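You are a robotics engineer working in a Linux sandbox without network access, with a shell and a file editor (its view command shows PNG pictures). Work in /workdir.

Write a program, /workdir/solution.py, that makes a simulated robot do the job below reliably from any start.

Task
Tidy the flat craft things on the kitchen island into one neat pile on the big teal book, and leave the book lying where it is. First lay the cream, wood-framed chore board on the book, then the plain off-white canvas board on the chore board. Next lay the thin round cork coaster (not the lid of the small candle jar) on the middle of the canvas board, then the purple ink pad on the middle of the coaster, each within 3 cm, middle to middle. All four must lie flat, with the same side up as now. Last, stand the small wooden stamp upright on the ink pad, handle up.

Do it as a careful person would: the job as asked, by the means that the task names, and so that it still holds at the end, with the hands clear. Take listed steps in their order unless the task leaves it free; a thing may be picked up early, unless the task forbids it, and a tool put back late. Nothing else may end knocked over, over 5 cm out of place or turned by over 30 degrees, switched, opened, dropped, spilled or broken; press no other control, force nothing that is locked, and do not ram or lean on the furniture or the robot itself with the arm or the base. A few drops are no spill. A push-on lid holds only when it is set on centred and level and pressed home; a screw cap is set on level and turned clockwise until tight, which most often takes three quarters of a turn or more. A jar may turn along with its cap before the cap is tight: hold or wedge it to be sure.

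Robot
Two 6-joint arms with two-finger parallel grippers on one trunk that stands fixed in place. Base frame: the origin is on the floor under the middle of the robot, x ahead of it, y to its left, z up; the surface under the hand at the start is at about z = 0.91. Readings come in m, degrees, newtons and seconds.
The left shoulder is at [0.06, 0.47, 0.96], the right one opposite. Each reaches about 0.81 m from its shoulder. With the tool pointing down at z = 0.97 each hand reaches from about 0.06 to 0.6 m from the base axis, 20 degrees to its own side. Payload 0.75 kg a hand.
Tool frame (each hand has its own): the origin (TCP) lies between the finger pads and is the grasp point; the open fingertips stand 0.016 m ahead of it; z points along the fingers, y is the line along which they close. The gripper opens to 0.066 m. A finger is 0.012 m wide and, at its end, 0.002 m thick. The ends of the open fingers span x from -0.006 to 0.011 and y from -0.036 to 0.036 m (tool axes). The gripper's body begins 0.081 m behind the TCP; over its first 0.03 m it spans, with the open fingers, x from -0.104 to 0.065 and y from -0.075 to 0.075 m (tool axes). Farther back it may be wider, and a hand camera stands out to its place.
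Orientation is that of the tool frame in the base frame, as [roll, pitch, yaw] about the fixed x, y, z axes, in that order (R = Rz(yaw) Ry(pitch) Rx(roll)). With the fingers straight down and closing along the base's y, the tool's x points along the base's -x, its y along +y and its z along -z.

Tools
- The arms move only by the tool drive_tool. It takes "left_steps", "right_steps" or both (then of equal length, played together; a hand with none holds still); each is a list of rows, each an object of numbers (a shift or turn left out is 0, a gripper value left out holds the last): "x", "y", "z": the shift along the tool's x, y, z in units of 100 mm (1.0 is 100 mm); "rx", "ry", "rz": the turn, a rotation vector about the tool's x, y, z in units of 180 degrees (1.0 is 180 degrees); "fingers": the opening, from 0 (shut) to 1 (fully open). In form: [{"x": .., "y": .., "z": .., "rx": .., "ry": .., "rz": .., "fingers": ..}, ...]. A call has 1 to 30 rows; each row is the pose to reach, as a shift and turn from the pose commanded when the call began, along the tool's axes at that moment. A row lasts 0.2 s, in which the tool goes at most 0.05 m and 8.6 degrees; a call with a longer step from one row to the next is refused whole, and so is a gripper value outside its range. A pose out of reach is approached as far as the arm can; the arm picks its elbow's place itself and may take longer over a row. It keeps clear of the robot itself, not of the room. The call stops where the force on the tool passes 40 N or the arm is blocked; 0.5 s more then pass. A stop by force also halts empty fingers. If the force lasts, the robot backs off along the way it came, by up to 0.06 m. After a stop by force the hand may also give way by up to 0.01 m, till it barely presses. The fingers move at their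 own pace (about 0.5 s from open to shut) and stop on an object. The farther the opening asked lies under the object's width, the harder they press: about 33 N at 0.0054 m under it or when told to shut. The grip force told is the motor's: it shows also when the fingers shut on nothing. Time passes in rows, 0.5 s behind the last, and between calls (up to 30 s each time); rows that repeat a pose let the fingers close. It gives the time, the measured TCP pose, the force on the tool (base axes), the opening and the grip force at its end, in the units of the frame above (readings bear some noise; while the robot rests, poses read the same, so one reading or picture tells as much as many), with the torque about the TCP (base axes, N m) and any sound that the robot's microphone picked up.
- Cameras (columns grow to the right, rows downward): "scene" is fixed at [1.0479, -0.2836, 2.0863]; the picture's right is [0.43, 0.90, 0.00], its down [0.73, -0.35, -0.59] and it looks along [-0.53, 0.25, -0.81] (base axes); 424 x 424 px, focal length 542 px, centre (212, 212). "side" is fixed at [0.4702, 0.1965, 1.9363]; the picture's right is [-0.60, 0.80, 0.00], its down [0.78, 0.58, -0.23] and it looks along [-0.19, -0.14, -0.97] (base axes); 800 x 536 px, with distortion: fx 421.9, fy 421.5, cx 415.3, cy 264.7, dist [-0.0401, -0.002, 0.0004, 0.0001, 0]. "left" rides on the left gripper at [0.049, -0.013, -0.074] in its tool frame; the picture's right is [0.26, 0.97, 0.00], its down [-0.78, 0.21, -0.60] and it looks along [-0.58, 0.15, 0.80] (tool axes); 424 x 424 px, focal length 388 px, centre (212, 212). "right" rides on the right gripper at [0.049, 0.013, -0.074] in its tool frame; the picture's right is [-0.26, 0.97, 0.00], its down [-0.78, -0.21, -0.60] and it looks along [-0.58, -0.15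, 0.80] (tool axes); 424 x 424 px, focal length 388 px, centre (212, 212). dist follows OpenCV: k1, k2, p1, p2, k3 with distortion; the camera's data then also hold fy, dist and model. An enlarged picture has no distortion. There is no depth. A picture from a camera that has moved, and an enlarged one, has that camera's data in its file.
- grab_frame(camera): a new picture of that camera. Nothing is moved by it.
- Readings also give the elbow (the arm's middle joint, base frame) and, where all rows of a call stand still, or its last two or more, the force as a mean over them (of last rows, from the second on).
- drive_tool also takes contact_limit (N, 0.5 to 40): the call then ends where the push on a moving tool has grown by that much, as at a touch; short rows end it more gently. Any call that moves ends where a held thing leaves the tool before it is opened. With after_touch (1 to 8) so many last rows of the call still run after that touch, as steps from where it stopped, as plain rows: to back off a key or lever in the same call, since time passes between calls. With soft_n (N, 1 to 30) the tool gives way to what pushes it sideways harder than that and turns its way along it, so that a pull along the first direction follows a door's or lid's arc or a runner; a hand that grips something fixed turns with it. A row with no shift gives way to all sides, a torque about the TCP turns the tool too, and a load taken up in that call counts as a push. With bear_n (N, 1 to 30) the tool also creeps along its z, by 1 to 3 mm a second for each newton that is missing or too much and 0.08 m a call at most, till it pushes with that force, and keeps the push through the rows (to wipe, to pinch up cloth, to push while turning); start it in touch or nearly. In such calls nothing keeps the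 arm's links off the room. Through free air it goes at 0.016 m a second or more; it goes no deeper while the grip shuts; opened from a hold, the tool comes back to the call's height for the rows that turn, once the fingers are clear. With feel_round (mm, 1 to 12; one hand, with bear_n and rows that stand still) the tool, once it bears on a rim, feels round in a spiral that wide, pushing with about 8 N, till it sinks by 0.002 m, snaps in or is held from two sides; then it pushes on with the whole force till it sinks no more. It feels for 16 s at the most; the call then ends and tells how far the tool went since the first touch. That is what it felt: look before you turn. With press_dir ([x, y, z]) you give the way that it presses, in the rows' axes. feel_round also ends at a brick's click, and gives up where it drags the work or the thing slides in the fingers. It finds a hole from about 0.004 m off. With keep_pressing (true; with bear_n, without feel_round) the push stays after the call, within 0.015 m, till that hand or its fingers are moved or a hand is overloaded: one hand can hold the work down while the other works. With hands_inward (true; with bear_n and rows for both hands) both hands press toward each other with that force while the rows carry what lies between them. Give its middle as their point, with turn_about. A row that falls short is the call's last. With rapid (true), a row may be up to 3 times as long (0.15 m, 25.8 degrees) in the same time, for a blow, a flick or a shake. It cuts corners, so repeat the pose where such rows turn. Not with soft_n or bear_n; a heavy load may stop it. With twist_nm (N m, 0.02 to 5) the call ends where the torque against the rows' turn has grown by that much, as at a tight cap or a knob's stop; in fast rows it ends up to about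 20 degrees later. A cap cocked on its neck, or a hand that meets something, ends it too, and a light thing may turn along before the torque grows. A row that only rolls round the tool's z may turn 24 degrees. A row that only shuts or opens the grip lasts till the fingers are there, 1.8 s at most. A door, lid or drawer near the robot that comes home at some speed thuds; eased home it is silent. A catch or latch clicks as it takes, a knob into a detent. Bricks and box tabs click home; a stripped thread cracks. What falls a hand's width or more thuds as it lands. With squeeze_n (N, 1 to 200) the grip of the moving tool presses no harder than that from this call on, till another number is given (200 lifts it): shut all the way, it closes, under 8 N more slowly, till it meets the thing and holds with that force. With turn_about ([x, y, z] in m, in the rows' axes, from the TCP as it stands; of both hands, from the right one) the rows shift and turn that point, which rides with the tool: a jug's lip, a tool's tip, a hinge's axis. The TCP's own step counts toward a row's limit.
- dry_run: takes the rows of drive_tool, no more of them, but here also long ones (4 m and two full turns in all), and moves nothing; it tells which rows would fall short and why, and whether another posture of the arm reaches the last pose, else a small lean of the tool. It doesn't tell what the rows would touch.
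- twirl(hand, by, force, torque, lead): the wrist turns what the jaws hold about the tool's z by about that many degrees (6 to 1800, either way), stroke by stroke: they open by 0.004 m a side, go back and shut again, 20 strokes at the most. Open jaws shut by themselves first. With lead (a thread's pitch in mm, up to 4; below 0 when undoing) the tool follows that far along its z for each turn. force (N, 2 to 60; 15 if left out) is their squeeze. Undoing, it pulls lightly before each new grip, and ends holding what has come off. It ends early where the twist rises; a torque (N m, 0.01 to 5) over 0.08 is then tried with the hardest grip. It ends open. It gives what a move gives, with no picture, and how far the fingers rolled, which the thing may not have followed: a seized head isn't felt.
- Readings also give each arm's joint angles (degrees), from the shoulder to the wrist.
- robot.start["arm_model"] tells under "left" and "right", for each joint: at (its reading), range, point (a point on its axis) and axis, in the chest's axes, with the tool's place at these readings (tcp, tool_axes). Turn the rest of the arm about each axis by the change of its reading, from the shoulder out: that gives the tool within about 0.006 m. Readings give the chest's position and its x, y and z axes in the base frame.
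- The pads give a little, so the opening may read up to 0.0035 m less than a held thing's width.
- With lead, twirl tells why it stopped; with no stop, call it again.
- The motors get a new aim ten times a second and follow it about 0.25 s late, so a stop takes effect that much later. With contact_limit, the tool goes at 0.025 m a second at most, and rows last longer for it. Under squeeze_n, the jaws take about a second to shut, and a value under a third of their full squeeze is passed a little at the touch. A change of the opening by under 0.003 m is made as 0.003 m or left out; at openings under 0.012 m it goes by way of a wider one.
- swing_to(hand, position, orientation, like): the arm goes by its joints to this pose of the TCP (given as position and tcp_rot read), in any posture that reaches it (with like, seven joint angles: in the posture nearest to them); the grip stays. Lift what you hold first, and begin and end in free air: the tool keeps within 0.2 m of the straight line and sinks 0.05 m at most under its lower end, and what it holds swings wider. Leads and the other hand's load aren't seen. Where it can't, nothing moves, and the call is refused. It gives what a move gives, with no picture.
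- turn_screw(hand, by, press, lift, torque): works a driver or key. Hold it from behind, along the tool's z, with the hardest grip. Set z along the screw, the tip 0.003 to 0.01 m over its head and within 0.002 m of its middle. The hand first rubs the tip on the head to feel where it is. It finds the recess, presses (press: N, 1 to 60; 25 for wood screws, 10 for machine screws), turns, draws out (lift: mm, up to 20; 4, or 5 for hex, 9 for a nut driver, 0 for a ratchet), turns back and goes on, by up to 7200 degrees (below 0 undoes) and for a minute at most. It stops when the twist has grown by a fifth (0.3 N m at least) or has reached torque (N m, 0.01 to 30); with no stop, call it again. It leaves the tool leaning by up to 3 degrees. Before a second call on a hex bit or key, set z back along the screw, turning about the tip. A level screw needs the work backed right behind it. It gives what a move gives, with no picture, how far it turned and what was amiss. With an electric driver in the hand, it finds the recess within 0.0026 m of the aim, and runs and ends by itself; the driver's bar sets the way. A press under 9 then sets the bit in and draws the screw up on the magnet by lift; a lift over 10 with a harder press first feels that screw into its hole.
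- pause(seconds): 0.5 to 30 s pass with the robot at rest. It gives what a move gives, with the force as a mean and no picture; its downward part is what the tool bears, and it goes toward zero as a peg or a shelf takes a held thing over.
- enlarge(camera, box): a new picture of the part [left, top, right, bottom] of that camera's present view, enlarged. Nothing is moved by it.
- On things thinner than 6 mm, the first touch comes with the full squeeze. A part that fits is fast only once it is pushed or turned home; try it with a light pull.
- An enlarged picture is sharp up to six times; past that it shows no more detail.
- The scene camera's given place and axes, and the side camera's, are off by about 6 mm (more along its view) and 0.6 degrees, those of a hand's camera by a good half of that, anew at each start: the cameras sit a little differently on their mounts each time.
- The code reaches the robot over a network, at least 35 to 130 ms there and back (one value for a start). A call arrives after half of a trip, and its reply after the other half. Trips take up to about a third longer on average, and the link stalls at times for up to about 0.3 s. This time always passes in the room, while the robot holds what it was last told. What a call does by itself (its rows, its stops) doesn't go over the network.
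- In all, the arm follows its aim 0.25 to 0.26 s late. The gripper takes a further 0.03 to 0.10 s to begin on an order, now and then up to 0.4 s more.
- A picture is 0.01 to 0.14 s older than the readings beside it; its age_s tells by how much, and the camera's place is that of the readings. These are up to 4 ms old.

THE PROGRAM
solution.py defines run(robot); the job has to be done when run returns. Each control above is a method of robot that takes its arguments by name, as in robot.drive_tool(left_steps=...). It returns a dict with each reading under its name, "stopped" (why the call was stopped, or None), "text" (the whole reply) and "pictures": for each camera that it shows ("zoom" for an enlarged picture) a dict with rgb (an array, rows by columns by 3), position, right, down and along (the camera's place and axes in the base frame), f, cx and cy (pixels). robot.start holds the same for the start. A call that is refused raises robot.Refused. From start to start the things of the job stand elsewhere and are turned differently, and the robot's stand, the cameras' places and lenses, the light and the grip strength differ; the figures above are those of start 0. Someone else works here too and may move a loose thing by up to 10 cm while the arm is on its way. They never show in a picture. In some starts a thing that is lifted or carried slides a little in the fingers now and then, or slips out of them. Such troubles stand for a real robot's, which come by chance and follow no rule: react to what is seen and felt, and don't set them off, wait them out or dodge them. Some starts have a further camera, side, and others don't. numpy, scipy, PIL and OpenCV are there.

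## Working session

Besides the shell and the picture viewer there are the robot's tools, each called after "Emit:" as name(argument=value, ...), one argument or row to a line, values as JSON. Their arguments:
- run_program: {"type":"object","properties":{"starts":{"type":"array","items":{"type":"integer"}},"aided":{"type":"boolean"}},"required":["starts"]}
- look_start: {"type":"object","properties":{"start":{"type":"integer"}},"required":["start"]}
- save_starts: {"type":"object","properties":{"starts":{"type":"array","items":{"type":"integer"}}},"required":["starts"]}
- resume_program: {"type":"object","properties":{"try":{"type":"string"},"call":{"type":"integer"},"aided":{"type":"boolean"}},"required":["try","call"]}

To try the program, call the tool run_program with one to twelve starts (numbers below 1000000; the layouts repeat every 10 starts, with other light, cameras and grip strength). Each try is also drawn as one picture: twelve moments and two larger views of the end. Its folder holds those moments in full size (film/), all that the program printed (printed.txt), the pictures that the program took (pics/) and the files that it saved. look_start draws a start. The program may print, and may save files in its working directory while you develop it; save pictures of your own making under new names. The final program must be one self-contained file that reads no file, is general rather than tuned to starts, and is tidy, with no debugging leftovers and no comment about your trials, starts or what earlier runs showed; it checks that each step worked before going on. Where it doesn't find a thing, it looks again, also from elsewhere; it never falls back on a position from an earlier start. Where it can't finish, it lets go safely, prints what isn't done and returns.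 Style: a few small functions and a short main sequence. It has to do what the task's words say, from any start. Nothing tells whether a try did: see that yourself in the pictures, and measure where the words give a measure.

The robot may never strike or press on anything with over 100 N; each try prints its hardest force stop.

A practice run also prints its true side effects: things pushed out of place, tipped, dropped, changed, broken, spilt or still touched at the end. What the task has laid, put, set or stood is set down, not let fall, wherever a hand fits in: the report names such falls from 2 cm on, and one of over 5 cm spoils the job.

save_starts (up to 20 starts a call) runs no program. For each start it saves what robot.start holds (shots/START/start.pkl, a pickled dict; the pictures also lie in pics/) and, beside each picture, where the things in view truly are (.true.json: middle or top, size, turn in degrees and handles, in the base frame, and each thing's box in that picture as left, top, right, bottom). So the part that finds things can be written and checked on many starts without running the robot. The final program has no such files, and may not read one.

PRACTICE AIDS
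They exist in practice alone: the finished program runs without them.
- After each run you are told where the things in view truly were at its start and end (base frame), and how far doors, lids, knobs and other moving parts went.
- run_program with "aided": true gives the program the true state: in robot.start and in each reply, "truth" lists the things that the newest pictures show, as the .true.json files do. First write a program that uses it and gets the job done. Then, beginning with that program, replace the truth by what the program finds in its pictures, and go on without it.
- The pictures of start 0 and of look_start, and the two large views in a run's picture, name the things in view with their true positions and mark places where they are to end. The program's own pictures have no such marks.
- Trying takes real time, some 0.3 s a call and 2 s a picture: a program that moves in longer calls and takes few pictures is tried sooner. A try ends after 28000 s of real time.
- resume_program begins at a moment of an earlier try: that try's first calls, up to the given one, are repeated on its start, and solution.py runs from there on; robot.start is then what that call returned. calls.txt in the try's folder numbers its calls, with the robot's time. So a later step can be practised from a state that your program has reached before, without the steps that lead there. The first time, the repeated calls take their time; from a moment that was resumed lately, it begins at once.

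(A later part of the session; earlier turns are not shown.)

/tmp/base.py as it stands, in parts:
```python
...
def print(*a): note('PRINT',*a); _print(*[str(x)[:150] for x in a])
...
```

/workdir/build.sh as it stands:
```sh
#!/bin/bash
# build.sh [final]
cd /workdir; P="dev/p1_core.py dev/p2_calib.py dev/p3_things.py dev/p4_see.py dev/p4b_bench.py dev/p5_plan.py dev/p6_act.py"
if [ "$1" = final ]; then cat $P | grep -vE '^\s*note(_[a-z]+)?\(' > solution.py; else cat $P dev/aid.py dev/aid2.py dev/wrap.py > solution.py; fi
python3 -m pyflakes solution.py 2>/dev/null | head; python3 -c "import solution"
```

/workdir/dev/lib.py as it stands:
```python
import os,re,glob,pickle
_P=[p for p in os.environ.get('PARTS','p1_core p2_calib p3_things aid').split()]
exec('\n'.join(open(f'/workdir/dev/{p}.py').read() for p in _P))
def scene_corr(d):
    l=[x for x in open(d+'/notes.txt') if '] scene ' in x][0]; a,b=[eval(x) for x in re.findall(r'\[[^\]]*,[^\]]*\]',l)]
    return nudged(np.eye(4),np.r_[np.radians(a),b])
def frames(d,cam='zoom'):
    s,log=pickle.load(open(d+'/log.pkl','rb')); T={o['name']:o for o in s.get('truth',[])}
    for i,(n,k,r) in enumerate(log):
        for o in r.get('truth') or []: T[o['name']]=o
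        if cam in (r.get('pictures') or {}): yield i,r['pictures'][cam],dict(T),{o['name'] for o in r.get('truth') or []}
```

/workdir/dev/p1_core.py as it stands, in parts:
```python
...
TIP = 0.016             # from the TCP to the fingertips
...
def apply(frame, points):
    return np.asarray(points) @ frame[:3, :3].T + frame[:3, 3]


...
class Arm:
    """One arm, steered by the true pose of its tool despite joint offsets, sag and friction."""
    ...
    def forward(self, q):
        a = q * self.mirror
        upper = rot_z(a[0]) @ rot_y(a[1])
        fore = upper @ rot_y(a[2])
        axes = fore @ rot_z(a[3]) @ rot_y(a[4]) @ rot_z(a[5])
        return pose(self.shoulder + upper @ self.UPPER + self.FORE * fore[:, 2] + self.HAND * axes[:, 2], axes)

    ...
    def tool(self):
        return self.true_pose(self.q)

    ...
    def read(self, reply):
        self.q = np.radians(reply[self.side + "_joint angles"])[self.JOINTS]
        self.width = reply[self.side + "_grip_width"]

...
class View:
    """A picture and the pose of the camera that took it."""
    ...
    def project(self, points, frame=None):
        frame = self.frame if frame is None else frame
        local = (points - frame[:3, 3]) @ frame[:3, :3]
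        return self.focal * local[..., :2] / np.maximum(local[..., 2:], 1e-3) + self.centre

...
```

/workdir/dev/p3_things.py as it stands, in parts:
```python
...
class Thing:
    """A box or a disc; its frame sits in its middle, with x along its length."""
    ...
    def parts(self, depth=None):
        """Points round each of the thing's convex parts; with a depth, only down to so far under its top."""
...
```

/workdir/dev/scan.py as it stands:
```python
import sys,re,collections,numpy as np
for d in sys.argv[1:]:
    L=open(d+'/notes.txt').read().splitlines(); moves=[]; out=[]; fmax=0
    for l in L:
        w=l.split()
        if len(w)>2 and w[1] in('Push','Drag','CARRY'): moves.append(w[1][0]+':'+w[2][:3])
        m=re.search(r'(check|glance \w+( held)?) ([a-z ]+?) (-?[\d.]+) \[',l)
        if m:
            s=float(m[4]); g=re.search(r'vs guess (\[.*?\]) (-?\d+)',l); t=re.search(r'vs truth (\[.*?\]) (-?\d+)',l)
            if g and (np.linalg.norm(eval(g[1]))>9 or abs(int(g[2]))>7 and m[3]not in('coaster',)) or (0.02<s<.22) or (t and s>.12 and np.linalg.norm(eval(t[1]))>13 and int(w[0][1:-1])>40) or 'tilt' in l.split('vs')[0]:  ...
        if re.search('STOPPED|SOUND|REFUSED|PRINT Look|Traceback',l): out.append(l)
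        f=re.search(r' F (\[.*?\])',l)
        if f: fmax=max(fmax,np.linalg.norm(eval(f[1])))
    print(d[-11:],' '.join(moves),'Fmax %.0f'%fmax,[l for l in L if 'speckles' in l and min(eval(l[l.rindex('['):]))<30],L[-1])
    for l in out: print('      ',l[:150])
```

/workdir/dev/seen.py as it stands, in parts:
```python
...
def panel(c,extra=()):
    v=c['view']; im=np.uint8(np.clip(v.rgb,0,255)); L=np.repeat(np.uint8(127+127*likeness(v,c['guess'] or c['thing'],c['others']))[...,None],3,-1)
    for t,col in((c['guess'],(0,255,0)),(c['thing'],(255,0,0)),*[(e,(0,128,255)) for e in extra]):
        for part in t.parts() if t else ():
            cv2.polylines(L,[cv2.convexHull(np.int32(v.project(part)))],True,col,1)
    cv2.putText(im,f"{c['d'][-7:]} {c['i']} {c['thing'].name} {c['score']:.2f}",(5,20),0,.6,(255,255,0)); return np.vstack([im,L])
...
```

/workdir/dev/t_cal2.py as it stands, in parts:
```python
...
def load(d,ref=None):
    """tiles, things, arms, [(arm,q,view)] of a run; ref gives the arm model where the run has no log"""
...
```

View /tmp/s.png

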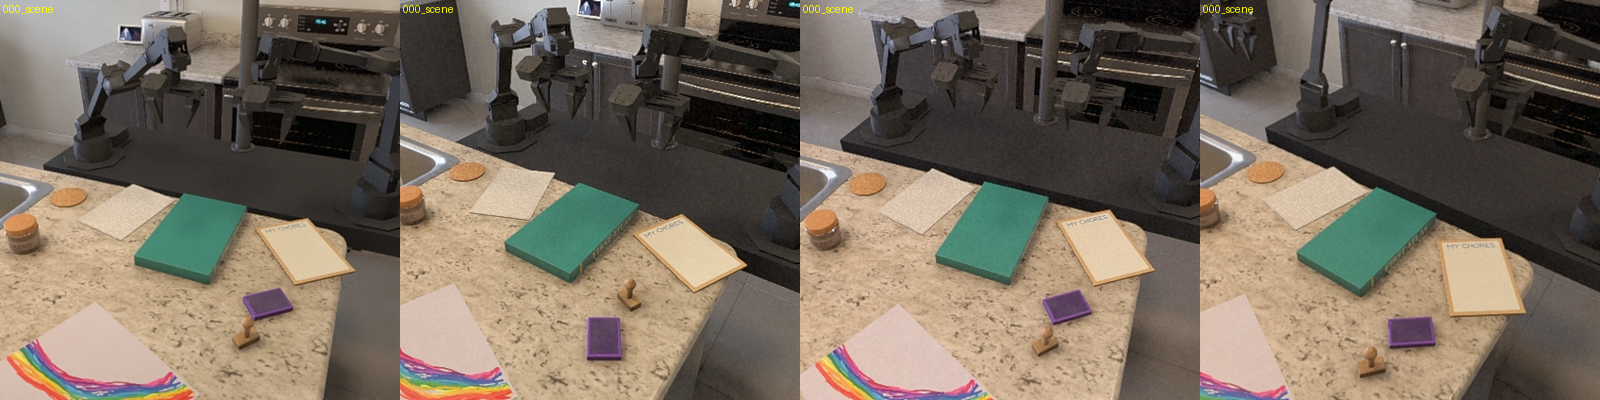

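```bash
cd /workdir && ./build.sh && wc -l solution.py
```

```text
1431 solution.py
```

Emit:
run_program(
  starts=[128,191,197,137,167,126],
  aided=true,
)

```text
start 128: the program ran to its end; ended at 439 s after 461 calls; force stops 0; side effects: none; picture: runs/031_start128/film.png
truly, at the start (base frame, m): chore board middle [0.418, 0.302, 0.913], turned -29.0 degrees; first atlas book middle [0.415, 0.08, 0.924], turned -179.0 degrees; canvas board middle [0.372, -0.107, 0.912], turned 180.0 degrees; cork coaster middle [0.419, -0.309, 0.913], turned 84.0 degrees; ink pad middle [0.619, 0.329, 0.916], turned -38.0 degrees; chore stamp middle [0.575, 0.242, 0.939], turned 96.0 degrees; cork candle lid middle [0.58, -0.265, 0.968], turned 90.0 degrees; cedar candle middle [0.58, -0.265, 0.935], turned 115.0 degrees
truly, at the end (base frame, m): chore board middle [0.416, 0.081, 0.941], turned -90.0 degrees; first atlas book middle [0.415, 0.08, 0.924], turned 178.0 degrees; canvas board middle [0.421, 0.08, 0.946], turned 180.0 degrees; cork coaster middle [0.434, 0.078, 0.951], turned 128.0 degrees; ink pad middle [0.438, 0.079, 0.96], turned 2.0 degrees; chore stamp middle [0.445, 0.076, 0.995], turned 95.0 degrees
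Looking again: the canvas board has moved.
Looking again: the fingers don't get round the ink pad.
Looking again: the fingers don't get round the ink pad.
Looking again: the fingers don't get round the ink pad.
Looking again: the fingers don't get round the ink pad.
The pile stands.

start 191: the program ran to its end; ended at 389 s after 360 calls; force stops 0; side effects: none; picture: runs/031_start191/film.png
truly, at the start (base frame, m): chore board middle [0.385, 0.262, 0.913], turned 135.0 degrees; first atlas book middle [0.415, 0.03, 0.924], turned -179.0 degrees; canvas board middle [0.384, -0.171, 0.912], turned -179.0 degrees; cork coaster middle [0.45, -0.356, 0.913], turned -31.0 degrees; ink pad middle [0.638, 0.266, 0.916], turned 18.0 degrees; chore stamp middle [0.578, 0.188, 0.939], turned 69.0 degrees; cork candle lid middle [0.58, -0.315, 0.968], turned 90.0 degrees; cedar candle middle [0.58, -0.315, 0.935], turned 115.0 degrees
truly, at the end (base frame, m): chore board middle [0.409, 0.032, 0.941], turned 88.0 degrees; first atlas book middle [0.415, 0.03, 0.924], turned -59.0 degrees; canvas board middle [0.408, 0.034, 0.946], turned -179.0 degrees; cork coaster middle [0.409, 0.03, 0.951], turned -36.0 degrees; ink pad middle [0.412, 0.035, 0.96], turned 0.0 degrees; chore stamp middle [0.414, 0.039, 0.995], turned 71.0 degrees; cork candle lid middle [0.58, -0.315, 0.968], turned 90.0 degrees; cedar candle middle [0.58, -0.315, 0.935], turned 115.0 degrees
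truly, parts that move: thermometer power key slides from 0 (shut) to 2 (open) mm: -0 at the start, -0 to -0 on the way, -0 at the end
Looking again: the fingers don't get round the ink pad.
The pile stands.

start 197: the program ran to its end; ended at 351 s after 365 calls; force stops 0; side effects: none; picture: runs/031_start197/film.png
truly, at the start (base frame, m): chore board middle [0.418, 0.318, 0.913], turned 128.0 degrees; first atlas book middle [0.465, 0.08, 0.924], turned -179.0 degrees; canvas board middle [0.419, -0.124, 0.912], turned 168.0 degrees; cork coaster middle [0.423, -0.301, 0.913], turned 98.0 degrees; ink pad middle [0.611, 0.287, 0.916], turned 130.0 degrees; chore stamp middle [0.705, 0.272, 0.939], turned 140.0 degrees; cork candle lid middle [0.63, -0.265, 0.968], turned 90.0 degrees; cedar candle middle [0.63, -0.265, 0.935], turned 115.0 degrees; gadget drawer middle [0.548, 0.021, 0.768], slid to 0.0 (shut 0.0, open 0.42)
truly, at the end (base frame, m): chore board middle [0.472, 0.079, 0.941], turned 89.0 degrees; first atlas book middle [0.465, 0.08, 0.924], turned 147.0 degrees; canvas board middle [0.474, 0.079, 0.946], turned -178.0 degrees; cork coaster middle [0.473, 0.077, 0.951], turned 95.0 degrees; ink pad middle [0.473, 0.077, 0.96], turned 91.0 degrees; chore stamp middle [0.467, 0.078, 0.995], turned 141.0 degrees
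truly, parts that move: gadget drawer slides from 0 (shut) to 420 (open) mm: 0 at the start, 0 to 0 on the way, 0 at the end; thermometer power key slides from 0 (shut) to 2 (open) mm: -0 at the start, -0 to -0 on the way, -0 at the end
Looking again: the chore board has moved.
The pile stands.

start 137: the program ran to its end; ended at 383 s after 396 calls; force stops 0; side effects: none; picture: runs/031_start137/film.png
truly, at the start (base frame, m): chore board middle [0.418, 0.318, 0.913], turned 128.0 degrees; first atlas book middle [0.465, 0.08, 0.924], turned -179.0 degrees; canvas board middle [0.419, -0.124, 0.912], turned 168.0 degrees; cork coaster middle [0.423, -0.301, 0.913], turned 98.0 degrees; ink pad middle [0.611, 0.287, 0.916], turned 130.0 degrees; chore stamp middle [0.705, 0.272, 0.939], turned 140.0 degrees; cork candle lid middle [0.63, -0.265, 0.968], turned 90.0 degrees; hobnail glass middle [0.5, -0.59, 0.804], turned 90.0 degrees
truly, at the end (base frame, m): chore board middle [0.466, 0.083, 0.941], turned 98.0 degrees; first atlas book middle [0.465, 0.08, 0.924], turned 168.0 degrees; canvas board middle [0.465, 0.08, 0.946], turned 175.0 degrees; cork coaster middle [0.468, 0.079, 0.951], turned 95.0 degrees; ink pad middle [0.468, 0.078, 0.96], turned 180.0 degrees; chore stamp middle [0.462, 0.071, 0.995], turned 130.0 degrees
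truly, parts that move: gadget drawer slides from 0 (shut) to 420 (open) mm: 0 at the start, 0 to 0 on the way, 0 at the end; thermometer power key slides from 0 (shut) to 2 (open) mm: -0 at the start, -0 to -0 on the way, -0 at the end
Looking again: the left arm was stopped: stopped in row 5 (left hand): the held thing left the tool; the commanded pose is now the measured one.
The pile stands.

start 167: the program ran to its end; ended at 345 s after 350 calls; force stops 0; side effects: none; picture: runs/031_start167/film.png
truly, at the start (base frame, m): chore board middle [0.418, 0.318, 0.913], turned 128.0 degrees; first atlas book middle [0.465, 0.08, 0.924], turned -179.0 degrees; canvas board middle [0.419, -0.124, 0.912], turned 168.0 degrees; cork coaster middle [0.423, -0.301, 0.913], turned 98.0 degrees; ink pad middle [0.611, 0.287, 0.916], turned 130.0 degrees; chore stamp middle [0.705, 0.272, 0.939], turned 140.0 degrees; cork candle lid middle [0.63, -0.265, 0.968], turned 90.0 degrees; gadget drawer middle [0.548, 0.021, 0.768], slid to 0.0 (shut 0.0, open 0.42); cedar candle middle [0.63, -0.265, 0.935], turned 115.0 degrees
truly, at the end (base frame, m): chore board middle [0.47, 0.08, 0.941], turned 89.0 degrees; first atlas book middle [0.465, 0.08, 0.924], turned 115.0 degrees; canvas board middle [0.473, 0.079, 0.946], turned -180.0 degrees; cork coaster middle [0.473, 0.076, 0.951], turned 94.0 degrees; ink pad middle [0.465, 0.071, 0.96], turned 91.0 degrees; chore stamp middle [0.464, 0.071, 0.995], turned 139.0 degrees
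truly, parts that move: gadget drawer slides from 0 (shut) to 420 (open) mm: 0 at the start, 0 to 0 on the way, 0 at the end; thermometer power key slides from 0 (shut) to 2 (open) mm: -0 at the start, -0 to -0 on the way, -0 at the end
The pile stands.

start 126: the program ran to its end; ended at 348 s after 355 calls; force stops 0; side effects: none; picture: runs/031_start126/film.png
truly, at the start (base frame, m): chore board middle [0.379, 0.367, 0.913], turned 71.0 degrees; first atlas book middle [0.415, 0.13, 0.924], turned -179.0 degrees; canvas board middle [0.372, -0.069, 0.912], turned -179.0 degrees; cork coaster middle [0.452, -0.271, 0.915], turned -84.0 degrees; ink pad middle [0.615, 0.365, 0.916], turned 18.0 degrees; chore stamp middle [0.598, 0.171, 0.939], turned 19.0 degrees; hobnail glass middle [0.45, -0.54, 0.804], turned 90.0 degrees; cork candle lid middle [0.58, -0.215, 0.968], turned 90.0 degrees; cedar candle middle [0.58, -0.215, 0.935], turned 115.0 degrees
truly, at the end (base frame, m): chore board middle [0.413, 0.132, 0.941], turned 90.0 degrees; first atlas book middle [0.415, 0.13, 0.924], turned -92.0 degrees; canvas board middle [0.413, 0.132, 0.946], turned 179.0 degrees; cork coaster middle [0.416, 0.13, 0.951], turned -82.0 degrees; ink pad middle [0.418, 0.134, 0.96], turned 0.0 degrees; chore stamp middle [0.419, 0.134, 0.995], turned 19.0 degrees; hobnail glass middle [0.45, -0.54, 0.804], turned 90.0 degrees
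truly, parts that move: thermometer power key slides from 0 (shut) to 2 (open) mm: -0 at the start, -0 to -0 on the way, -0 at the end
The pile stands.
```

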